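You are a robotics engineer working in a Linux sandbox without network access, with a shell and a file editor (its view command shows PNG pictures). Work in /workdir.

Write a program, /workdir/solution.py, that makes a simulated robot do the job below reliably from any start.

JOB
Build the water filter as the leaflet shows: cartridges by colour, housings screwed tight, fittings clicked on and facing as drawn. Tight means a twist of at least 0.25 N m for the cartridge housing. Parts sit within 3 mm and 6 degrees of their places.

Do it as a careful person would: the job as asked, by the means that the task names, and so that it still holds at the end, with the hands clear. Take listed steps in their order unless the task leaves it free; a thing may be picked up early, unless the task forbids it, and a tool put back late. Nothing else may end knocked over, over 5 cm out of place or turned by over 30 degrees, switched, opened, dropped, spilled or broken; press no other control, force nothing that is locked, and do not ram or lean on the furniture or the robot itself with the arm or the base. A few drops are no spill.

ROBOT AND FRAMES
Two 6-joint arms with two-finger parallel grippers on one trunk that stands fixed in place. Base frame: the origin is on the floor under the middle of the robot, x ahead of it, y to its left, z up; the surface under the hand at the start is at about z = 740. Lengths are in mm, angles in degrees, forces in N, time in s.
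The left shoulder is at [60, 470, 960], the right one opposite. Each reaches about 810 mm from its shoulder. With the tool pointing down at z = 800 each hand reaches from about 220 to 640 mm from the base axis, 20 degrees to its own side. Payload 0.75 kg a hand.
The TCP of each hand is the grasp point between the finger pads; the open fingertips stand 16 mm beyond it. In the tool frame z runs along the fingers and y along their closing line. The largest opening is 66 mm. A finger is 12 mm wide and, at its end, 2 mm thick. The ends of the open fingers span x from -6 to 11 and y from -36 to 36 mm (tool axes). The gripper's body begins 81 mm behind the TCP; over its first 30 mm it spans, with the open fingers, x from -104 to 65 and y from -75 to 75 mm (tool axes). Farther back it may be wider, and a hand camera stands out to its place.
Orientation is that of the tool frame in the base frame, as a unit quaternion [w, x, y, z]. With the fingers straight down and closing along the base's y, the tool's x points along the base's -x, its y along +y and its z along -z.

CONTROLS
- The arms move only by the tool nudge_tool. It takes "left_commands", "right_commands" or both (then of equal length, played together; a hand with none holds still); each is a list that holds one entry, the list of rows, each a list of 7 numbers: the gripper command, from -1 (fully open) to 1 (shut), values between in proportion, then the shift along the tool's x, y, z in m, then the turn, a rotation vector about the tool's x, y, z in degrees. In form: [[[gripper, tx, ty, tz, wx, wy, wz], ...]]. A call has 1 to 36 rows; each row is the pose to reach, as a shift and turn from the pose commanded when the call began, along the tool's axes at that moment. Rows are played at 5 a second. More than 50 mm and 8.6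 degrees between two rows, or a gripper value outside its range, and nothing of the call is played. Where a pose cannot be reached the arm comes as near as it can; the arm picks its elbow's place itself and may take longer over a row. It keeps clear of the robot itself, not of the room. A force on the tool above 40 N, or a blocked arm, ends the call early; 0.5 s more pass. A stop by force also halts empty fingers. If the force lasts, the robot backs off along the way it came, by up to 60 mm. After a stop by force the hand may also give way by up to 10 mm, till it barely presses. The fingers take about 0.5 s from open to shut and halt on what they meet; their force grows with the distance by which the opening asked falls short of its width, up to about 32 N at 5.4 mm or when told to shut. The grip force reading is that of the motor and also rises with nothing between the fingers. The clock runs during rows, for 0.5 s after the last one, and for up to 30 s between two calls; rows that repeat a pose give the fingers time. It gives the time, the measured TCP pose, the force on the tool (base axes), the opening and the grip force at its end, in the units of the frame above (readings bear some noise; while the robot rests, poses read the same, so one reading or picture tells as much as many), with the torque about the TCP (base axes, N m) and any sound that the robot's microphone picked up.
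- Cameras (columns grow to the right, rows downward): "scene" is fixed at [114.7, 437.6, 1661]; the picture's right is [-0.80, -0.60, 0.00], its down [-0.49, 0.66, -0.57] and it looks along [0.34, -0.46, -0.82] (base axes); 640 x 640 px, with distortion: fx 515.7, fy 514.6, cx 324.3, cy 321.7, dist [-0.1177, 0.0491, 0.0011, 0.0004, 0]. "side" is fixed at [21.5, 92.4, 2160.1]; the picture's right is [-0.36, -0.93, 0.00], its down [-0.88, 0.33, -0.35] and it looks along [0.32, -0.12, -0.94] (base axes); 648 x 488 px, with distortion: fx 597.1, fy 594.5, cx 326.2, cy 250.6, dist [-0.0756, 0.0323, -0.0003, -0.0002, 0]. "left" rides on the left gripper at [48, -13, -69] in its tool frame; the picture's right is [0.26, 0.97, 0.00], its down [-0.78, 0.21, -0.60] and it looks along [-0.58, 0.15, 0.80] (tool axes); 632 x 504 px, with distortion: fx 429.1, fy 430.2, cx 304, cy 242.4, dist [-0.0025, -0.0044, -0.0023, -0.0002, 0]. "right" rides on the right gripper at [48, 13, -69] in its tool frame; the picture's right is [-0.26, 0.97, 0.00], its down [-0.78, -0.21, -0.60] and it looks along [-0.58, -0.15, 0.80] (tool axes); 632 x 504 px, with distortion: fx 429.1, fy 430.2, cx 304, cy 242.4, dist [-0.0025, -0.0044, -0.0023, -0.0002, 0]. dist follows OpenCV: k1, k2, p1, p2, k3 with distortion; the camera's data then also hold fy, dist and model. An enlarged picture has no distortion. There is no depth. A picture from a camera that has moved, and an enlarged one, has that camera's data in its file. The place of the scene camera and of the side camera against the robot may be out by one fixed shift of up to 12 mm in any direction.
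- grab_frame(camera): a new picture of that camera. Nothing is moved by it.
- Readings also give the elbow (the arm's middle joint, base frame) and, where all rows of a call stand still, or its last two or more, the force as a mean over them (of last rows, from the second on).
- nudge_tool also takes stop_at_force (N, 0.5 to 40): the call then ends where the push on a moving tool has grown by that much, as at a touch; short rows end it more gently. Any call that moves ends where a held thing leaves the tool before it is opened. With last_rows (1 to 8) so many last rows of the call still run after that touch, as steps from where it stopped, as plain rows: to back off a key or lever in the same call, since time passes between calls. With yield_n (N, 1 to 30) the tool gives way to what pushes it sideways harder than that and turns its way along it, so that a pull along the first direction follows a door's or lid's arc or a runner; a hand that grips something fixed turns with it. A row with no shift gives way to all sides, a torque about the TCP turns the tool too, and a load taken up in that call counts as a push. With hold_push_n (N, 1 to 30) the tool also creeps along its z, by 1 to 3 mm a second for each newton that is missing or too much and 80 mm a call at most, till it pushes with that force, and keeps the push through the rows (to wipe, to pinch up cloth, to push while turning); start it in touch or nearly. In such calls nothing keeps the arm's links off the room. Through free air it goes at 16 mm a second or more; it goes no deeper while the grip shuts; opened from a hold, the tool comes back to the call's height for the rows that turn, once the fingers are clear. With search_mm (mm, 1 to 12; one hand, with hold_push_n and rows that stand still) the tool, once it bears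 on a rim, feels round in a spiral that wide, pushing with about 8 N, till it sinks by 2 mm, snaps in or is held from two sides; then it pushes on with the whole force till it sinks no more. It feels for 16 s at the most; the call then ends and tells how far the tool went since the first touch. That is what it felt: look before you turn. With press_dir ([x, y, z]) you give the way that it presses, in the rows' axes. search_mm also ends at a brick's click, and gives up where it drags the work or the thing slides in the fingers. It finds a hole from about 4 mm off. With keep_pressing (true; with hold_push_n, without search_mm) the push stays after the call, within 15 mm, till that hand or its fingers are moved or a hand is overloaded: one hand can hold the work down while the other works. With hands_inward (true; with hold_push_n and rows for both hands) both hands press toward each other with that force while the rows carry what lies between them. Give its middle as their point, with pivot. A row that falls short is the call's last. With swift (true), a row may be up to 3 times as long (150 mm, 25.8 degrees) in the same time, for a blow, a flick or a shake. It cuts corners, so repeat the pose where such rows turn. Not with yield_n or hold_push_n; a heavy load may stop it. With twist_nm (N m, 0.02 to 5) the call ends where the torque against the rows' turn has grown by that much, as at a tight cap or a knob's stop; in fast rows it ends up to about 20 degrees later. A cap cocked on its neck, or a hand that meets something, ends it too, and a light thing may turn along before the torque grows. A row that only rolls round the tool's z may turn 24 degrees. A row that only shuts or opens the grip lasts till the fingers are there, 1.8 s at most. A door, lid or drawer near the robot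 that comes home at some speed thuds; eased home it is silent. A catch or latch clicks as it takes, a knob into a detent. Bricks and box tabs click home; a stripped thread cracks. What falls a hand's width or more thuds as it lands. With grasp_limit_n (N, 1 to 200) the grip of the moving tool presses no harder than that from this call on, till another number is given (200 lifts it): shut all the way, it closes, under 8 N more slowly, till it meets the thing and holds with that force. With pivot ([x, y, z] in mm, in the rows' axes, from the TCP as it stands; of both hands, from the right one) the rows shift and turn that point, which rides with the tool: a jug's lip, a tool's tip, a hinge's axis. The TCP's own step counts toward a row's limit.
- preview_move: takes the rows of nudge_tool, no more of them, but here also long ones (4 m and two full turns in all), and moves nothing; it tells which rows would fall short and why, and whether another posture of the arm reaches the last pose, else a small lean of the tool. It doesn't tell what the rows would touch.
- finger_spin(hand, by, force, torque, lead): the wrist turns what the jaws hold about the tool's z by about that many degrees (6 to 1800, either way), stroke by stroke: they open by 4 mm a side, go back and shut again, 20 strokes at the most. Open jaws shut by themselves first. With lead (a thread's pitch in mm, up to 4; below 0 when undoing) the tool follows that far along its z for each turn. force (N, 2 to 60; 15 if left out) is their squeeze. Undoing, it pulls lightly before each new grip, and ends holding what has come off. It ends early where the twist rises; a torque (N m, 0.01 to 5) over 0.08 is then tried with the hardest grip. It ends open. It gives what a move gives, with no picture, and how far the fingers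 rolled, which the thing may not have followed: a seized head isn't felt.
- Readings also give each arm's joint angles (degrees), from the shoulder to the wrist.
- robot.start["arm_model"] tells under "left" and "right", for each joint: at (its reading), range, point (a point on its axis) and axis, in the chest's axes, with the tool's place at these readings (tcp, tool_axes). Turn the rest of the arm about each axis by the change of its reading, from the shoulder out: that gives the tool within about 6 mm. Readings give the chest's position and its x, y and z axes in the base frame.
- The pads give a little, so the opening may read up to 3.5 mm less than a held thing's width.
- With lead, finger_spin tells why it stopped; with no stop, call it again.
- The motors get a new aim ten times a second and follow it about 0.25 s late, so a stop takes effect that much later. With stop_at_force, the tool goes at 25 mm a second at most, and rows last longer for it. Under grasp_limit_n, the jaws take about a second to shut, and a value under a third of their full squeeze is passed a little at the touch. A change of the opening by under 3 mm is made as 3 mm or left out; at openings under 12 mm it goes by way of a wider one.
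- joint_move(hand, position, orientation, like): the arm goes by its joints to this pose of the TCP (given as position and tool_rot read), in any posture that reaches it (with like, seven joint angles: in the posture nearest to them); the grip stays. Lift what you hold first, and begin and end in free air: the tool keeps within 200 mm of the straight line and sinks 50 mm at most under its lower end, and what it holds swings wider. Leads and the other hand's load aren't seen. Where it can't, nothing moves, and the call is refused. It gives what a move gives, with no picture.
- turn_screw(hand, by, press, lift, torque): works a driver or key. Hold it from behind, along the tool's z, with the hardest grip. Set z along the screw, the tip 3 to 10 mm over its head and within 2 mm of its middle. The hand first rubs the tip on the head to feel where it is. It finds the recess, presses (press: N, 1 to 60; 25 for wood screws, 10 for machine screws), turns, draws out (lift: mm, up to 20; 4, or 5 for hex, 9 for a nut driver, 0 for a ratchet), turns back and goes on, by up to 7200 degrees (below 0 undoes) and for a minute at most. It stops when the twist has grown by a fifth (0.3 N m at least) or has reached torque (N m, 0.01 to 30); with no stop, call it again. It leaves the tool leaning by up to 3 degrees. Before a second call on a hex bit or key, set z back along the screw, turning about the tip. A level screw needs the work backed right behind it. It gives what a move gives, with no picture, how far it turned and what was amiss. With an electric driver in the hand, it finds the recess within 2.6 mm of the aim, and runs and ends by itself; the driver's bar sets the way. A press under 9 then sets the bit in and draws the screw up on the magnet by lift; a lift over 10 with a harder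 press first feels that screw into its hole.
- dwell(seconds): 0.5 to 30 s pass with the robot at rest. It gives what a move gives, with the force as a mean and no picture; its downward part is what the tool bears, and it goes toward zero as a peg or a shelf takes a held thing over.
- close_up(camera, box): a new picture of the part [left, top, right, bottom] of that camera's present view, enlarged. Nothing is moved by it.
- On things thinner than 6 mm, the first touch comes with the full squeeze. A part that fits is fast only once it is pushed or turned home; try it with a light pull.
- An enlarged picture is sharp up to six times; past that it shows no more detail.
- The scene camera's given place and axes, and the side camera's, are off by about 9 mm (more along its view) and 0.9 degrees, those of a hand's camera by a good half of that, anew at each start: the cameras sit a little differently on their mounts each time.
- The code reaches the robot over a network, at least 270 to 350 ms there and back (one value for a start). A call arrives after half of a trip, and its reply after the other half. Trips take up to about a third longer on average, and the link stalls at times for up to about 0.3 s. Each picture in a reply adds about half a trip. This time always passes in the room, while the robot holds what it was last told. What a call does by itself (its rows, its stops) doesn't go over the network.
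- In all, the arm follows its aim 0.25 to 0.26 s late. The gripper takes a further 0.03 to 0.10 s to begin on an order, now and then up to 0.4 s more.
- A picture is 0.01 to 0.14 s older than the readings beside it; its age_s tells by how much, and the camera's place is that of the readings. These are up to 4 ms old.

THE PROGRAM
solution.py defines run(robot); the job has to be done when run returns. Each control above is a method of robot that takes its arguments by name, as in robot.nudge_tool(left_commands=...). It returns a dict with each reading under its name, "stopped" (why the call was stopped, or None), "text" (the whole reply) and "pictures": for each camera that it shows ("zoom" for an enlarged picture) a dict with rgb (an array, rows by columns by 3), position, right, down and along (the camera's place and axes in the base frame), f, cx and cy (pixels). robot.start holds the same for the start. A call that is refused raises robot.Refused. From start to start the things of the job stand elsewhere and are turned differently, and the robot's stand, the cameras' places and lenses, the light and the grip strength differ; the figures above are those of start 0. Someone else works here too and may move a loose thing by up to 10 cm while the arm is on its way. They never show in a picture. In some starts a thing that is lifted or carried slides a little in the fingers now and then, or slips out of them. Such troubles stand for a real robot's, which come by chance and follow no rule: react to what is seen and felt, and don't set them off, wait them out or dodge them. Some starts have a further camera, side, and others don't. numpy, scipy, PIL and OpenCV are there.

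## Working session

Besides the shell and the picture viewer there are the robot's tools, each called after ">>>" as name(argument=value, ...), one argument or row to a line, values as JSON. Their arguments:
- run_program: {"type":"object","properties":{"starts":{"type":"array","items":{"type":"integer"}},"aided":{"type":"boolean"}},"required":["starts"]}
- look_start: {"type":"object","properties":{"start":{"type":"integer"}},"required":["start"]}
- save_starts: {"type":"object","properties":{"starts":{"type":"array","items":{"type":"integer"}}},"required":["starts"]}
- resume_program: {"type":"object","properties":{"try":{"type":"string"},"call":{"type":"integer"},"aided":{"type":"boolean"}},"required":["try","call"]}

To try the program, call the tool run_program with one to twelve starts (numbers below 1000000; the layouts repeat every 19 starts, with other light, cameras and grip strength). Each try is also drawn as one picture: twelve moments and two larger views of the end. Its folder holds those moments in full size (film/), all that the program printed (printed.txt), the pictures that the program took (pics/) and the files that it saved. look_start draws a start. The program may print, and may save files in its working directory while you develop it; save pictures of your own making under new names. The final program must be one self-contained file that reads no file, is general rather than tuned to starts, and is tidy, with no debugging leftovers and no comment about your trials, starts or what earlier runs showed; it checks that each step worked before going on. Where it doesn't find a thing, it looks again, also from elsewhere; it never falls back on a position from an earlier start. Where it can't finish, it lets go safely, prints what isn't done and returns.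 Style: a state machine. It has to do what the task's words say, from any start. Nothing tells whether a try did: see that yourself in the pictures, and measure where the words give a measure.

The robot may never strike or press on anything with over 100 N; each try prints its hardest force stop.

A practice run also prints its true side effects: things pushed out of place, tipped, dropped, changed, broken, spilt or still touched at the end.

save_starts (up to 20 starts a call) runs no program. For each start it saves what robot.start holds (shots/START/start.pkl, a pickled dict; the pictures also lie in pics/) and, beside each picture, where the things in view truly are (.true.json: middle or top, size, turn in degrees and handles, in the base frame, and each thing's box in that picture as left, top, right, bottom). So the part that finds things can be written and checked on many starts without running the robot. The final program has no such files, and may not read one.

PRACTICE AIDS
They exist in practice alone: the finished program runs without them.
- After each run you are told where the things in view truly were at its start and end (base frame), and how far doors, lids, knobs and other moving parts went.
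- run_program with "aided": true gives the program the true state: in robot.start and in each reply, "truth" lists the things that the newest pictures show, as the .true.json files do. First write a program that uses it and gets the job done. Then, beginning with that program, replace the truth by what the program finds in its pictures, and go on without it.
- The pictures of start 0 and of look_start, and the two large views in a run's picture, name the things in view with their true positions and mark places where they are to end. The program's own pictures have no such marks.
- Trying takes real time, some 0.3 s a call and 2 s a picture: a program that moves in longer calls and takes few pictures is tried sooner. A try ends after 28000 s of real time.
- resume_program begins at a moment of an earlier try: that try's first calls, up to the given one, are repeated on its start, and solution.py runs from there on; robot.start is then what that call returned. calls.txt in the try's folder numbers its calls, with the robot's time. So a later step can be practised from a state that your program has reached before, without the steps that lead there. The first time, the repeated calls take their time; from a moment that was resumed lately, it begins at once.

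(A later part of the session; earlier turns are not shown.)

```bash
cd /workdir; cat src/a_geometry.py src/b_shapes.py
```

```text
"""Builds the water filter of the leaflet with two arms.

Lengths are in mm and angles in degrees. A pose is a 4 x 4 matrix.
"""
from functools import lru_cache
from itertools import product

import cv2
import numpy as np
from scipy.optimize import least_squares
from scipy.spatial import ConvexHull
from scipy.spatial.transform import Rotation

TABLE = 740.0
X, Y, Z = np.eye(3)
HANDS = ("left", "right")


# ---------------------------------------------------------------- geometry

def norm(v):
    return np.linalg.norm(v, axis=-1)


def unit(v):
    v = np.asarray(v, float)
    return v / (norm(v)[..., None] + 1e-12)


def dot(a, b):
    return (a * b).sum(-1)


def angle(a, b):
    return np.degrees(np.arccos(np.clip(dot(unit(a), unit(b)), -1, 1)))


def wrap(degrees):
    return (degrees + 180) % 360 - 180


def rot(vector):
    """Rotation matrix of a rotation vector."""
    return Rotation.from_rotvec(np.radians(vector)).as_matrix()


def rot_vector(R):
    return np.degrees(Rotation.from_matrix(R[..., :3, :3]).as_rotvec())


def about(axis, degrees):
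    """Rotation matrices about axis 0, 1 or 2."""
    a = np.radians(degrees)
    i, j = (axis + 1) % 3, (axis + 2) % 3
    R = np.zeros(np.shape(a) + (3, 3))
    R[..., axis, axis] = 1
    R[..., i, i] = R[..., j, j] = np.cos(a)
    R[..., j, i] = np.sin(a)
    R[..., i, j] = -np.sin(a)
    return R


def pose(p=(0, 0, 0), R=np.eye(3)):
    T = np.zeros(np.broadcast_shapes(np.shape(p)[:-1], np.shape(R)[:-2]) + (4, 4))
    T[..., :3, :3], T[..., :3, 3], T[..., 3, 3] = R, p, 1
    return T


def inverse(T):
    R = np.swapaxes(T[..., :3, :3], -1, -2)
    return pose(-(R @ T[..., :3, 3:])[..., 0], R)


def apply(T, points):
    points = np.asarray(points, float)
    if points.ndim == 1:
        return T[..., :3, :3] @ points + T[..., :3, 3]
    return points @ np.swapaxes(T[..., :3, :3], -1, -2) + T[..., None, :3, 3]


def shifted(T, shift):
    return pose(shift) @ T


def moved(T, step, centre):
    """T shifted by step[:3] and turned by step[3:] about a point, in world axes."""
    R = rot(step[3:])
    return pose(centre + step[:3] - R @ centre, R) @ T


def difference(A, B, point=(0, 0, 0)):
    """The shift of a body point and the turn that lead from pose A to pose B."""
    turn = B[..., :3, :3] @ np.swapaxes(A[..., :3, :3], -1, -2)
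    return np.concatenate([apply(B, point) - apply(A, point), rot_vector(turn)], -1)


def align(a, b):
    """The smallest rotation that takes direction a to direction b."""
    axis = np.cross(a, b)
    if norm(axis) < 1e-9:
        axis = np.cross(a, [0.3, 0.5, 0.8])
    return rot(unit(axis) * angle(a, b))


def levelled(T, height):
    """Pose T stood upright at a height."""
    return pose(np.r_[T[:2, 3], height], align(T[:3, 2], Z) @ T[:3, :3])


def heading(v):
    return np.degrees(np.arctan2(v[..., 1], v[..., 0]))


# ---------------------------------------------------------------- kinematics

SHOULDER = {"left": np.array([60.0, 470, 960]), "right": np.array([60.0, -470, 960])}
MIRROR = {"left": np.array([-1, 1, 1, -1, 1, -1]), "right": np.ones(6)}
UPPER_ARM, FOREARM, HAND_LENGTH = np.hypot(300, 60), 300.0, 199.8
ELBOW_SET = np.degrees(np.arctan2(60, 300))
FLANGE = about(1, 90.0)
JOINT_RANGE = np.array([[-115, 115], [-80, 69.3], [30, 165], [-160, 160], [6, 123], [-171, 171]])


def chain(hand, q):
    """Tool pose, elbow, wrist and the six joint axes for joint angles q."""
    q = np.asarray(q, float) * MIRROR[hand]
    waist = about(2, q[..., 0])
    elbow = SHOULDER[hand] + (waist @ about(1, q[..., 1] + ELBOW_SET))[..., 2] * UPPER_ARM
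    forearm = waist @ about(1, q[..., 1] + q[..., 2] - 90)
    wrist = elbow + forearm[..., 0] * FOREARM
    rolled = forearm @ about(0, q[..., 3])
    R = rolled @ about(1, q[..., 4]) @ about(0, q[..., 5]) @ FLANGE
    axes = np.stack([waist[..., 2], waist[..., 1], waist[..., 1],
                     forearm[..., 0], rolled[..., 1], R[..., 2]], -2)
    return pose(wrist + R[..., 2] * HAND_LENGTH, R), elbow, wrist, axes * MIRROR[hand][:, None]


def forward(hand, q):
    return chain(hand, q)[0]


def jacobian(hand, q):
    """Tool shift and turn for each degree of each joint."""
    T, elbow, wrist, axes = chain(hand, q)
    points = np.array([SHOULDER[hand]] * 2 + [elbow] + [wrist] * 3)
    return np.hstack([np.radians(np.cross(axes, T[:3, 3] - points)), axes]).T


def joints_for(hand, T):
    """Elbow-up joint angles for tool poses; NaN where the arm is too short."""
    w = T[..., :3, 3] - T[..., :3, 2] * HAND_LENGTH - SHOULDER[hand]
    span, out = norm(w), norm(w[..., :2])
    cosine = (UPPER_ARM ** 2 + span ** 2 - FOREARM ** 2) / (2 * UPPER_ARM * span)
    upper = np.arctan2(out, w[..., 2]) - np.arccos(np.where(abs(cosine) <= 1, cosine, np.nan))
    pitch = np.degrees(np.arctan2(UPPER_ARM * np.cos(upper) - w[..., 2], out - UPPER_ARM * np.sin(upper)))
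    lift = np.degrees(upper) - ELBOW_SET
    M = about(1, -pitch) @ about(2, -heading(w)) @ T[..., :3, :3] @ FLANGE.T
    wrist = np.degrees([np.arctan2(M[..., 1, 0], -M[..., 2, 0]), np.arccos(np.clip(M[..., 0, 0], -1, 1)),
                        np.arctan2(M[..., 0, 1], M[..., 0, 2])])
    return np.stack([heading(w), lift, pitch + 90 - lift, *wrist], -1) * MIRROR[hand]


def joint_margin(q):
    """How far the joints are from the ends of their working range."""
    margin = np.minimum(q - JOINT_RANGE[:, 0], JOINT_RANGE[:, 1] - q).min(-1)
    return np.nan_to_num(margin, nan=-99.0)


# ---------------------------------------------------------------- colours

# A tint is log(red / green), log(blue / green) and log brightness, all against the wood of the table.
# A colour is a band between two tints: its ends, its half width and its range of brightness.
WOOD = np.array([0.21, -0.33, 4.9])
TINTS = {
    "any": (0, 0, 0, 0.1, 9, -9, 9),
    "pale": (-0.15, 0.16, 0, -0.04, 0.1, -0.7, 9),
    "wood": (-0.07, 0.07, 0.04, -0.09, 0.09, -0.7, 0.5),
    "dark": (0, 0, 0, 0.1, 9, -9, -0.5),
    "red": (0.5, 0.22, 1.6, 0.25, 0.27, -9, 9),
    "green": (-0.48, -0.02, -0.6, -0.5, 0.22, -9, 9),
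    "blue": (-0.38, 0.52, -1.0, 1.0, 0.16, -9, 9),
    "yellow": (-0.12, -0.33, 0.08, -1.3, 0.16, -0.9, 9),
    "brass": (0.0, -0.3, 0.15, -1.0, 0.17, -9, 9),
    "orange": (0.25, -0.35, 0.45, -1.0, 0.17, -9, 9),
    "white": (-0.23, 0.33, -0.15, 0.22, 0.1, 0.1, 9),
    "grey": (-0.23, 0.33, -0.16, 0.25, 0.1, -1.3, 0.25),
    "black": (-0.2, 0.3, 0.0, 0.03, 0.13, -9, -0.5),
    "glass": (-0.2, 0.26, -0.5, 0.6, 0.1, -1.2, 0.3),
    "chrome": (-0.22, 0.32, -0.09, 0.14, 0.08, -1.3, 9),
}
COLOURS = list(TINTS)
BANDS = np.array(list(TINTS.values()), np.float32)


def tint(rgb):
    red, green, blue = np.moveaxis(np.log(rgb + np.float32(6)), -1, 0)
    return np.stack([red - green, blue - green, (red + green + blue) / 3], -1)


def likeness(tints, colour):
    """How well tints match a colour, given by its number: from 0 to 1."""
    u0, v0, u1, v1, width, low, high = np.moveaxis(BANDS[colour], -1, 0)
    u, v, level = tints[..., 0] - u0, tints[..., 1] - v0, tints[..., 2]
    du, dv = u1 - u0, v1 - v0
    t = np.clip((u * du + v * dv) / (du * du + dv * dv), 0, 1)
    off = ((u - t * du) ** 2 + (v - t * dv) ** 2) / width ** 2
    return np.clip(np.minimum(level - low, high - level) * 4 + 0.5, 0, 1) / (1 + off ** 3)


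# ---------------------------------------------------------------- shapes

class Cylinder:
    """A solid or hollow cylinder along the z of its frame."""

    def __init__(self, frame, radius, low, high, bore=0.0):
        self.into = inverse(frame @ pose(Z * (low + high) / 2))
        self.radius, self.half, self.bore = radius, (high - low) / 2, bore
        self.points = self.surface(9.0)

    def distance(self, points):
        p = apply(self.into, points)
        out = np.hypot(p[..., 0], p[..., 1])
        a, b = np.maximum(out - self.radius, self.bore - out if self.bore else -99), abs(p[..., 2]) - self.half
        return np.hypot(np.maximum(a, 0), np.maximum(b, 0)) + np.minimum(np.maximum(a, b), 0)

    def crossing(self, points, eye, grow):
        """At which share of the way from each point to the eye the solid ends; 0 if it is not in the way."""
        p = apply(self.into, points)
        d = apply(self.into, eye) - p + 1e-7
        a, b = dot(d[:, :2], d[:, :2]), dot(p[:, :2], d[:, :2])
        square = b * b - a * (dot(p[:, :2], p[:, :2]) - (self.radius + grow) ** 2)
        root = np.sqrt(np.maximum(square, 0))
        ends = (np.array([[-1], [1]]) * (self.half + grow) - p[:, 2]) / d[:, 2]
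        enter = np.maximum(np.maximum((-b - root) / a, ends.min(0)), 0)
        leave = np.minimum(np.minimum((-b + root) / a, ends.max(0)), 1)
        hit = (square > 0) & (enter < leave)
        if self.bore:
            widest = np.maximum(*(norm(p[:, :2] + d[:, :2] * t[:, None]) for t in (enter, leave)))
            hit &= widest > self.bore - grow
        return leave * hit

    def surface(self, spacing, depth=0.0):
        count = max(6, int(2 * np.pi * self.radius / spacing))
        ring = about(2, np.arange(count) * 360 / count)[..., 0] * (self.radius - depth)
        half = max(self.half - depth / 2, 0)
        points = [ring + Z * z for z in np.linspace(-half, half, int(2 * half / spacing) + 2)]
        if not self.bore:
            points += [ring[::2] * 0.55 + Z * z for z in (-half, half)]
        return apply(inverse(self.into), np.vstack(points))


class Hull:
    """The convex hull of some corners."""

    def __init__(self, corners):
        self.corners = np.array(corners, float)
        self.planes = np.unique(ConvexHull(self.corners).equations.round(5), axis=0)
        self.points = self.surface(9.0)

    @classmethod
    def box(cls, xs, ys, zs):
        return cls([(x, y, z) for x in xs for y in ys for z in zs])

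    def distance(self, points):
        return (points @ self.planes[:, :3].T + self.planes[:, 3]).max(-1)

    def crossing(self, points, eye, grow):
        height = points @ self.planes[:, :3].T + self.planes[:, 3] - grow
        rate = (eye - points) @ self.planes[:, :3].T + 1e-7
        enter = np.where(rate < 0, -height / rate, 0).max(1)
        leave = np.where(rate > 0, -height / rate, 1).min(1)
        return leave * (np.maximum(enter, 0) < np.minimum(leave, 1))

    def surface(self, spacing):
        points = []
        for i, a in enumerate(self.corners):
            for b in self.corners[:i]:
                points.append(np.linspace(a, b, int(norm(a - b) / spacing) + 2))
        points = np.vstack(points)
        points = points[self.distance(points) > -0.5]
        order = np.argsort(norm(points[:, None] - self.corners).min(1), kind="stable")
        first = np.unique(np.floor(points[order] / spacing), axis=0, return_index=True)[1]
        return points[order][first]


class Shape:
    """A rigid thing: edges and coloured marks by which it is seen, and solids that hide and collide."""

    def __init__(self, spacing=3.0, solids=()):
        self.spacing = spacing
        self.solids, self._rims, self._limbs, self._marks = list(solids), [], [], []

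    def _count(self, length, least):
        return max(least, int(length / self.spacing))

    def mark(self, points, colour):
        """Points on or just under the surface that show a colour."""
        self._marks.append(np.c_[points, np.full(len(points), COLOURS.index(colour))])
        return self

    def rim(self, points, along, faces, outward, colour, crease, convex=True):
        """Edge points between two faces; a crease shows even where it is no outline."""
        columns = [points, along, *faces, outward, [COLOURS.index(colour), crease, convex]]
        self._rims.append(np.stack([np.broadcast_to(c, points.shape) for c in columns], 1))

    def limb(self, a, b, radii, colour, least=1, facing=np.zeros(3)):
        """The two outlines of a cone from a to b, where they face the given way."""
        length = norm(b - a)
        count = self._count(length, least)
        t = (np.arange(count)[:, None] + 0.5) / count
        slope = (radii[0] - radii[1]) / np.hypot(length, radii[0] - radii[1])
        for side in (1, -1):
            data = np.hstack([radii[0] + t * (radii[1] - radii[0]), t * 0 + slope, t * 0 + side])
            columns = [a + t * (b - a), unit(b - a), facing, data, [COLOURS.index(colour)] * 3]
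            self._limbs.append(np.stack([np.broadcast_to(c, data.shape) for c in columns], 1))

    def lathe(self, profile, colour, frame=np.eye(4), creases=(), bore=0.0):
        """A turned body; the profile is (radius, height) from below, round the outside, to above."""
        profile = np.array(profile, float)
        steps = np.diff(profile, axis=0)
        normals = unit(np.c_[steps[:, 1], -steps[:, 0]])
        axis = frame[:3, 2]
        for i, (radius, height) in enumerate(profile[1:-1], 1):
            count = self._count(2 * np.pi * round(radius), 14)
            out = about(2, 5 + np.arange(count) * 360 / count)[..., 0] @ frame[:3, :3].T
            faces = [out * n[0] + axis * n[1] for n in normals[i - 1:i + 1]]
            convex = steps[i - 1, 0] * steps[i, 1] > steps[i - 1, 1] * steps[i, 0]
            self.rim(apply(frame, Z * height) + out * radius, np.cross(axis, out), faces,
                     faces[0] + faces[1], colour, i in creases, convex)
        for a, b in zip(profile, profile[1:]):
            if b[1] - a[1] > 1.6:
                self.limb(apply(frame, Z * a[1]), apply(frame, Z * b[1]), (a[0], b[0]), colour)
                self.solids.append(Cylinder(frame, (a[0] + b[0]) / 2, a[1], b[1], bore))
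                self.mark(self.solids[-1].surface(self.spacing * 2, 2.8), colour)
        return self

    def tube(self, path, radius, colour):
        path = np.array(path, float)
        for a, b in zip(path, path[1:]):
            self.limb(a, b, (radius, radius), colour)
            self.solids.append(Cylinder(pose(a, align(Z, b - a)), radius, 0, norm(b - a)))
            self.mark(np.linspace(a, b, int(norm(b - a) / 1.5)), colour)
        return self

    def patch(self, corners, colour):
        """A flat marking, its corners anticlockwise."""
        corners = np.array(corners, float)
        up = unit(np.cross(corners[1] - corners[0], corners[2] - corners[1]))
        for a, b in zip(corners, np.roll(corners, -1, 0)):
            count = self._count(norm(b - a), 3)
            points = a + (np.arange(count)[:, None] + 1) / (count + 1) * (b - a)
            self.rim(points, unit(b - a), (up, up), np.cross(unit(b - a), up), colour, True)
            self.mark(points + 5 * np.cross(up, unit(b - a)), colour)
        return self

    def block(self, xs, ys, zs, colour):
        """A box with the four edges of its top."""
        corners = np.array([(xs[i], ys[j], zs[1]) for i, j in ((0, 0), (1, 0), (1, 1), (0, 1))], float)
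        for a, b in zip(corners, np.roll(corners, -1, 0)):
            out = np.cross(unit(b - a), Z)
            points = np.linspace(a, b, self._count(norm(b - a), 3) + 2)[1:-1]
            self.rim(points, unit(b - a), (Z, out), Z + out, colour, True)
        self.solids.append(Hull.box(xs, ys, zs))
        return self

    def finish(self):
        self.rims = np.concatenate(self._rims or [np.zeros((0, 6, 3))]).transpose(1, 0, 2)
        self.limbs = np.concatenate(self._limbs or [np.zeros((0, 5, 3))]).transpose(1, 0, 2)
        self.marks = np.concatenate(self._marks or [np.zeros((0, 4))])
        self.cloud = np.vstack([solid.points for solid in self.solids])
        self.centre = (self.cloud.min(0) + self.cloud.max(0)) / 2
        self.size = norm(self.cloud - self.centre).max()
        return self

    def distance(self, points):
        return np.min([solid.distance(points) for solid in self.solids], 0)

    def crossing(self, points, eye, grow):
        return np.max([solid.crossing(points, eye, grow) for solid in self.solids], 0)

    def hides(self, points, eye, grow):
        return self.crossing(points, eye, grow) > 0

    def edges(self, eye):
        """All edge samples: place, tangent, outward, colour, and whether the eye sees them."""
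        points, along, first, second, outward, flags = self.rims
        front = [dot(eye - points, face) > 0 for face in (first, second)]
        shown = ((front[0] != front[1]) & (flags[:, 2] > 0)) | (front[0] & front[1] & (flags[:, 1] > 0))
        middle, axis, facing, data, colour = self.limbs
        radius, slope, side = data.T[..., None]
        level = dot(eye - middle, axis)[:, None]
        toward = eye - middle - axis * level
        flat = np.sqrt(1 - slope ** 2)
        cosine = (radius - slope * level / flat) / (norm(toward)[:, None] + 1e-9)
        sine = np.sqrt(np.maximum(1 - cosine ** 2, 0))
        out = unit(toward) * cosine + np.cross(axis, unit(toward)) * sine * side
        points = np.vstack([points, middle + out * radius])
        shown = np.r_[shown, (sine[:, 0] > 0) & (dot(out, facing) >= 0)]
        shown[shown] = ~self.hides(points[shown], eye, -0.4)
        return (points, np.vstack([along, axis * flat - out * slope]),
                np.vstack([outward, out * flat + axis * slope]),
                np.r_[flags[:, 0], colour[:, 0]].astype(int), shown)
```

```bash
cd /workdir; cat src/c_parts.py src/d_vision.py
```

```text
# ---------------------------------------------------------------- the kit

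DECK = 30.0
STATIONS = {"sediment": -84.0, "carbon": 0.0, "resin": 84.0}
WRAPS = {"sediment": "pale", "carbon": "black", "resin": "orange"}
INLET, GAUGE_PIN, TAP_PIN, CAP_PIN = (-152, 30), (-152, -30), (152, 30), (152, -30)


def pin(radius, low, high, bevel=0.8):
    return [(0, low), (radius, low), (radius, high - bevel), (radius - bevel, high), (0, high)]


def base_shape():
    shape = Shape(4.0)
    for name, x in STATIONS.items():
        shape.lathe(pin(21.2, 0, 14.6), "grey", pose([x, 0, DECK]))
        shape.lathe(pin(6.27, 14.6, 30.8, 1.2), "grey", pose([x, 0, DECK]))
        shape.patch([(x + a, b, DECK + 0.2) for a, b in ((-20.1, -50), (20.1, -50), (20.1, -35.8), (-20.1, -35.8))],
                    WRAPS[name])
    shape.lathe(pin(6.8, 0, 15.8), "brass", pose([*GAUGE_PIN, DECK]))
    shape.lathe(pin(10.35, 0, 14.8)[:-1] + [(6.15, 14.8), (6.15, 10)], "grey", pose([*INLET, DECK]), [4])
    for place in (TAP_PIN, CAP_PIN):
        shape.lathe(pin(6.8, 0, 23.8), "grey", pose([*place, DECK]))
    for out, half, length in ((X, 179.6, 48), (-X, 179.6, 48), (Y, 57.6, 170), (-Y, 57.6, 170)):
        middle, along = out * (half - 5.3) + Z * (DECK - 5.3), np.cross(Z, out) * length
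        shape.limb(middle - along, middle + along, (5.3, 5.3), "white", facing=out + Z * 0.8)
    shape.mark([(x, y, DECK) for x in range(-170, 171, 20) for y in (-29, 30, 46) if abs(x) < 135 or y > 40], "white")
    shape.solids.append(Hull([(x * (180 - cut), y * (58 - cut), z) for x in (1, -1) for y in (1, -1)
                              for cut, z in ((0.5, 0), (0.5, DECK - 5.5), (5.5, DECK))]))
    return shape.finish()


def cartridge_shape(colour):
    return (Shape().lathe([(6.8, 4), (6.8, 0), (17.4, 0), (18, 0.6), (18, 4.7), (0, 4.7)], "white", creases=[1])
            .lathe([(17.9, 4.7), (17.9, 80.1)], colour)
            .lathe([(0, 80.1), (18, 80.1), (18, 84.2), (17.4, 84.8), (6.8, 84.8), (6.8, 81)], "white", creases=[4])
            .finish())


def housing_shape():
    return (Shape(4.0).lathe([(21.6, 3), (21.6, 0), (26.9, 0), (27.7, 0.8), (27.7, 14), (0, 14)], "blue", creases=[1])
            .lathe([(25.2, 14), (25.2, 91.3)], "glass")
            .lathe([(0, 91.3), (27.5, 91.3), (27.5, 109.2), (16, 112), (0, 113.2)], "blue").finish())


def gauge_shape():
    dial = pose([0, 0, 45], about(0, -90))
    return (Shape(2.5).lathe([(7.3, 3), (7.3, 0), (12.5, 0), (13, 0.5), (13, 17.6), (11.3, 17.6), (6.1, 27.5)],
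                             "brass", creases=[1])
            .lathe([(0, -8), (20.9, -8), (20.9, 6.2), (19, 8.1), (0, 8.1)], "black", dial)
            .lathe([(0, -8.1), (18, -8.1), (19, -8.1)], "white", dial, [1])
            .mark(apply(dial, about(2, np.arange(0, 360, 10))[..., 0] * 14 - Z * 8), "white").finish())


def elbow_shape():
    nozzle = pose([0, 0, 33.8], about(1, -90))
    return (Shape(2.0).lathe([(10.9, 3), (10.9, 0), (15, 0), (15.5, 0.5), (15.5, 37.9), (10.9, 43.9), (0, 43.9)],
                             "grey", creases=[1])
            .lathe([(8, 13), (8, 28), (0, 28)], "grey", nozzle)
            .lathe([(6.8, 28), (6.8, 31.8), (0, 31.8)], "blue", nozzle).finish())


def faucet_shape():
    path = [(0, 32.6), (0, 92), (1.1, 103.1), (4.8, 111.2), (15, 119.5), (25, 123.4), (42.2, 123.8), (54, 122.2),
            (62.3, 114.8), (65.3, 107.6), (65.5, 96.9), (65.5, 83.7)]
    return (Shape().lathe([(7.2, 3), (7.2, 0), (15.5, 0), (16, 0.5), (16, 28.1), (5.4, 32.6)], "chrome", creases=[1])
            .tube([(x, 0, z) for x, z in path], 5.4, "chrome")
            .lathe([(5.4, -1), (5.4, 0), (0, 0)], "chrome", pose([65.5, 0, 83.7], about(0, 180))).finish())


def leaflet_shape():
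    card = [(0, 210, 0), (0, -210, 0), (150, -210, 268), (150, 210, 268)]
    shape = Shape(12.0).patch(card, "white")
    shape.solids.append(Hull(card + [(193, y, 0) for y in (210, -210)]))
    return shape.finish()


def rack_shape():
    shape = Shape(5.0).block((-70, 70), (-105, 105), (0, 16), "any")
    for y in (-75, -25, 25, 75):
        shape.lathe([(9, 16.1), (6.7, 16.1), (6.7, 14)], "any", pose([-45, y, 0]), [1])
        shape.mark([(-45, y, 16)], "dark")
    for y in (-68, 0, 68):
        shape.mark(about(2, np.arange(0, 360, 45))[..., 0] * 25 + [22.5, y, 27], "red")
    shape.solids.append(Hull.box((12, 33), (-102, 102), (16, 24)))
    return shape.finish()


SHAPES = {
    "leaflet": leaflet_shape(),
    "rack": rack_shape(),
    "base": base_shape(),
    **{name: cartridge_shape(colour) for name, colour in WRAPS.items()},
    "housing": housing_shape(),
    "gauge": gauge_shape(),
    "elbow": elbow_shape(),
    "faucet": faucet_shape(),
    "seal": Shape().lathe([(21.9, 1), (21.9, 0), (27.7, 0), (27.7, 4.6), (21.9, 4.6), (21.9, 0), (23, 0)],
                          "red", bore=21.9).finish(),
    "plug": Shape(2.0).lathe([(0, 0), (5.6, 0), (6.2, 0.6), (6.2, 9.8), (11.4, 9.8), (11.4, 18.9), (10.4, 19.9),
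                              (0, 19.9)], "green").finish(),
    "strainer": Shape(2.0).lathe([(0, 0), (5.2, 0), (5.8, 0.6), (5.8, 13.3)], "any")
    .lathe([(0, 13.3), (9.8, 13.3), (9.8, 21.4), (9.3, 21.9), (4.8, 21.9), (4.8, 17)], "yellow", creases=[4]).finish(),
    "cap": Shape(2.5).lathe([(7.3, 3), (7.3, 0), (14.5, 0), (14.5, 21.3), (11, 24.8), (0, 24.8)],
                            "blue", creases=[1]).finish(),
    "collar": Shape(2.5).lathe([(7.3, 4), (7.3, 0), (17.8, 0), (17.8, 9), (7.3, 9), (7.3, 5)],
                               "chrome", creases=[1, 2, 3, 4], bore=7.3).finish(),
    "stand": Shape().lathe([(0, 0), (35, 0), (35, 10.4), (6.7, 10.4), (6.7, 24.7), (0, 24.7)],
                           "chrome", creases=[2]).finish(),
}

ROUND = {*STATIONS, "housing", "seal", "plug", "strainer", "cap", "collar", "stand"}
COUNTS = {"seal": 3, "plug": 3, "housing": 3, "collar": 2}


def resting(kind, tilt=0.0, roll=0.0, height=0.0):
    """The pose, over the origin, of a thing that rests tipped so far on a top of that height."""
    T = pose(R=about(1, tilt) @ about(2, roll))
    low = apply(T, SHAPES[kind].cloud)[:, 2].min()
    return shifted(T, np.r_[-apply(T, SHAPES[kind].centre)[:2], height - low])


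# The ways in which a thing can rest: upright first, then as (tilt, roll).
TIPPED = {
    **{name: [(90, 0)] for name in STATIONS},
    "housing": [(90, 0), (180, 0)],
    "plug": [(62, 0), (180, 0)],
    "strainer": [(72, 0), (180, 0)],
    "cap": [(90, 0), (180, 0)],
    "gauge": [(96.2, 90), (96.2, -90)],
    "elbow": [(90, 105.8), (90, -105.8), (180, 0)],
    "faucet": [(95.9, 90), (95.9, -90)],
}
RESTS = {kind: [resting(kind, *way) for way in [(0, 0), *TIPPED.get(kind, [])]] for kind in SHAPES}

OPEN = 66.0
TIP = np.array([3.0, 0, 16])
FINGER = np.array([(x, y, z) for z, xs, ys in (
    (16.3, (-1, 8), (0, 2)), (-30, (-17, 21), (4,)), (-30, (-9, 13), (25,)), (-47, (-24, 28), (5.5,)),
    (-47, (-20, 24), (28.5,)), (-73, (-24, 28), (8, 28.5))) for x in xs for y in ys])


@lru_cache(None)
def fingers_shape(width):
    return Shape(solids=[Hull((FINGER + Y * width / 2) * [1, sign, 1]) for sign in (1, -1)]).finish()


@lru_cache(None)
def hand_shape(hand, width):
    side = 13 if hand == "right" else -13
    return Shape(solids=fingers_shape(width).solids + [
        Hull.box((-25, 24), (-76, 76), (-100, -73)),
        Hull([(x, side + y, z) for x, z in ((56, -66), (38, -79), (68, -83), (51, -96)) for y in (-13, 13)]),
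        Hull.box((-40, 55), (-24, 24), (-135, -95)),
        Hull.box((-104, -40), (-26, 26), (-140, -95)),
        Cylinder(np.eye(4), 38, -220, -135)]).finish()


# ---------------------------------------------------------------- vision

class View:
    """A picture with the pose of its camera."""

    def __init__(self, picture):
        self.rgb = np.ascontiguousarray(picture["rgb"], np.uint8)
        self.size = np.array(self.rgb.shape[1::-1])
        self.focal = np.array([picture["f"], picture.get("fy", picture["f"])], float)
        self.middle = np.array([picture["cx"], picture["cy"]], float)
        self.lens = np.array(picture.get("dist", np.zeros(5)), float)
        u, _, v = np.linalg.svd(np.array([picture["right"], picture["down"], picture["along"]]).T)
        self.given = pose(picture["position"], u @ v)
        self.pose = self.given
        self.screens = []
        tints = tint(self.rgb[::8, ::8]).reshape(-1, 3)
        self.wood = WOOD
        for width in (0.14, 0.08, 0.08):
            near = (norm(tints[:, :2] - self.wood[:2]) < width) & (tints[:, 2] > 4)
            self.wood = np.median(tints[near], 0) if near.mean() > 0.05 else self.wood
        self.wood = self.wood.astype(np.float32)

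    @property
    def eye(self):
        return self.pose[:3, 3]

    def pixels(self, points):
        q = (points - self.eye) @ self.pose[:3, :3]
        x = q[..., :2] / np.maximum(q[..., 2:], 1e-2)
        if self.lens.any():
            k1, k2, p1, p2, k3 = self.lens
            r, a, b = np.minimum(dot(x, x), 2), x[..., 0], x[..., 1]
            x = x * (1 + r * (k1 + r * (k2 + r * k3)))[..., None] + np.stack(
                [2 * p1 * a * b + p2 * (r + 2 * a * a), p1 * (r + 2 * b * b) + 2 * p2 * a * b], -1)
        return x * self.focal + self.middle

    def rays(self, pixels):
        x = (np.asarray(pixels, float) - self.middle) / self.focal
        x = cv2.undistortPoints(x.reshape(-1, 1, 2), np.eye(3), self.lens)[:, 0]
        return np.c_[x, np.ones(len(x))] @ self.pose[:3, :3].T

    def on_level(self, pixels, height):
        rays = self.rays(pixels)
        return self.eye + rays * (height - self.eye[2]) / np.minimum(rays[:, 2:], -1e-3)

    def scale(self, point):
        """Pixels for each mm at a point."""
        return self.focal[0] / max((point - self.eye) @ self.pose[:3, 2], 10)

    def inside(self, pixels, border=4):
        return ((pixels >= border) & (pixels < self.size - 1 - border)).all(-1)

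    def hidden(self, points, others, grow=1.0):
        """Which points lie behind the other things, given as (shape, pose)."""
        hidden = np.zeros(len(points), bool)
        rays = unit(points - self.eye)
        for shape, T in [*others, *self.screens]:
            centre = apply(T, shape.centre) - self.eye
            near = ~hidden & (norm(np.cross(rays, centre)) < shape.size + 3)
            if near.any():
                into = inverse(T)
                start = points[near] - rays[near] * (grow + 1.5)
                hidden[near] = shape.hides(apply(into, start), apply(into, self.eye), grow)
        return hidden

    def sample(self, pixels):
        pixels = pixels.astype(np.float32)
        return cv2.remap(self.rgb, pixels[..., 0], pixels[..., 1], cv2.INTER_LINEAR,
                         borderMode=cv2.BORDER_REPLICATE).astype(np.float32)

    def likeness(self, rgb, colour):
        return likeness(tint(rgb) - self.wood, colour)


class Outline:
    """The edge samples of a shape at a pose that a view should show."""

    def __init__(self, view, shape, T, others=()):
        points, along, outward, colours, shown = shape.edges(apply(inverse(T), view.eye))
        index = np.flatnonzero(shown)
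        self.whole = max(len(index), 1)
        points = apply(T, points[index])
        pixels = view.pixels(points)
        keep = view.inside(pixels)
        keep[keep] = ~view.hidden(points[keep], others)
        self.index = index[keep]
        self.points, self.pixels, self.colours = points[keep], pixels[keep], colours[self.index]
        along, outward = (view.pixels(self.points + 0.05 * v[self.index] @ T[:3, :3].T) - self.pixels
                          for v in (along, outward))
        normals = unit(np.c_[along[:, 1], -along[:, 0]])
        self.normals = normals * np.where(dot(outward, normals) < 0, -1, 1)[:, None]
        self.view = view

    def __len__(self):
        return len(self.index)

    def measure(self, reach, depth):
        """Offset along each normal to the likeliest edge within reach, its contrast, and how well
        the colour fits at that depth within it."""
        steps = np.arange(-reach - depth, reach + 3, dtype=float)
        line = self.pixels[:, None] + self.normals[:, None] * steps[:, None]
        along = self.normals[:, None, ::-1] * [1.5, -1.5]
        profile = sum(self.view.sample(line + k * along) for k in (-1, 0, 1)) / 3
        colour = self.view.likeness(profile[:, :2 * reach + 1], self.colours[:, None])
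        profile, steps = profile[:, depth - 2:], steps[depth:-2]
        slope = norm(profile[:, 2:] - profile[:, :-2]) * 160 / (profile[:, 1:-1].mean(2) + 40)
        before, here, after = slope[:, :-2], slope[:, 1:-1], slope[:, 2:]
        peaks = here * (here >= after) * (here > before)
        best = (np.sqrt(np.minimum(peaks, 60)) * (0.4 + colour) * np.exp(-(steps / reach) ** 2)).argmax(1)
        pick = np.arange(len(best)), best
        bend = np.minimum(before[pick] - 2 * here[pick] + after[pick], -1e-6)
        return steps[best] + np.clip((before[pick] - after[pick]) / (2 * bend), -1, 1), peaks[pick], colour[pick]

    def gradient(self, centre):
        """Pixels along each normal for each mm and degree that the shape moves."""
        base = self.pixels
        shift = np.stack([dot(self.view.pixels(self.points + 0.01 * e) - base, self.normals) / 0.01
                          for e in np.eye(3)], 1)
        return np.hstack([shift, np.radians(np.cross(self.points - centre, shift))])


class Fit:
    """A fitted pose, the share of edges that agree with it, and its information matrix."""

    def __init__(self, T, quality=0.0, seen=0.0, information=np.zeros((6, 6))):
        self.pose, self.quality, self.seen, self.information = T, quality, seen, information


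def fit_pose(views, shape, T, stiffness, others=(), reach=4.0, anchor=None, rounds=8):
    """Moves a shape onto the edges in the views; stiffness ties it to the anchor pose."""
    anchor = T if anchor is None else anchor
    stiffness = np.diag(stiffness) if np.ndim(stiffness) == 1 else stiffness
    fit = Fit(T)
    for share in np.minimum(np.geomspace(1.4, 0.15, rounds), 1):
        centre = apply(T, shape.centre)
        rows, whole = [], 0
        for view in views:
            outline = Outline(view, shape, T, others)
            whole += outline.whole
            if len(outline):
                scale = view.scale(centre)
                span = int(np.clip(reach * share * scale, 3, 30))
                fine = max(1.0, 0.3 * scale)
                tolerances = np.tile([max(span / 4, 0.8 * fine), fine], (len(outline), 1))
                rows.append(np.c_[outline.gradient(centre), *outline.measure(span, int(2.5 + 0.6 * scale)), tolerances])
        if sum(map(len, rows)) < 10:
            return Fit(T)
        rows = np.vstack(rows)
        J, (offset, contrast, colour, spread, fine) = rows[:, :6], rows[:, 6:].T
        pull = stiffness @ difference(T, anchor, shape.centre)
        step = np.zeros(6)
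        for _ in range(4):
            weight = np.minimum(contrast / 20, 1) * (0.3 + 0.7 * colour) / 4 / (spread ** 2 + (offset - J @ step) ** 2)
            information = J.T @ (J * weight[:, None])
            step = np.linalg.solve(information + stiffness + 1e-3 * np.eye(6), J.T @ (weight * offset) + pull)
        T = moved(T, step, centre)
        agree = (abs(offset - J @ step) < 1.2 * fine) & (contrast > 6)
        fit = Fit(T, (agree * (0.4 + 0.6 * colour)).mean(), len(rows) / whole, information)
    return fit
```

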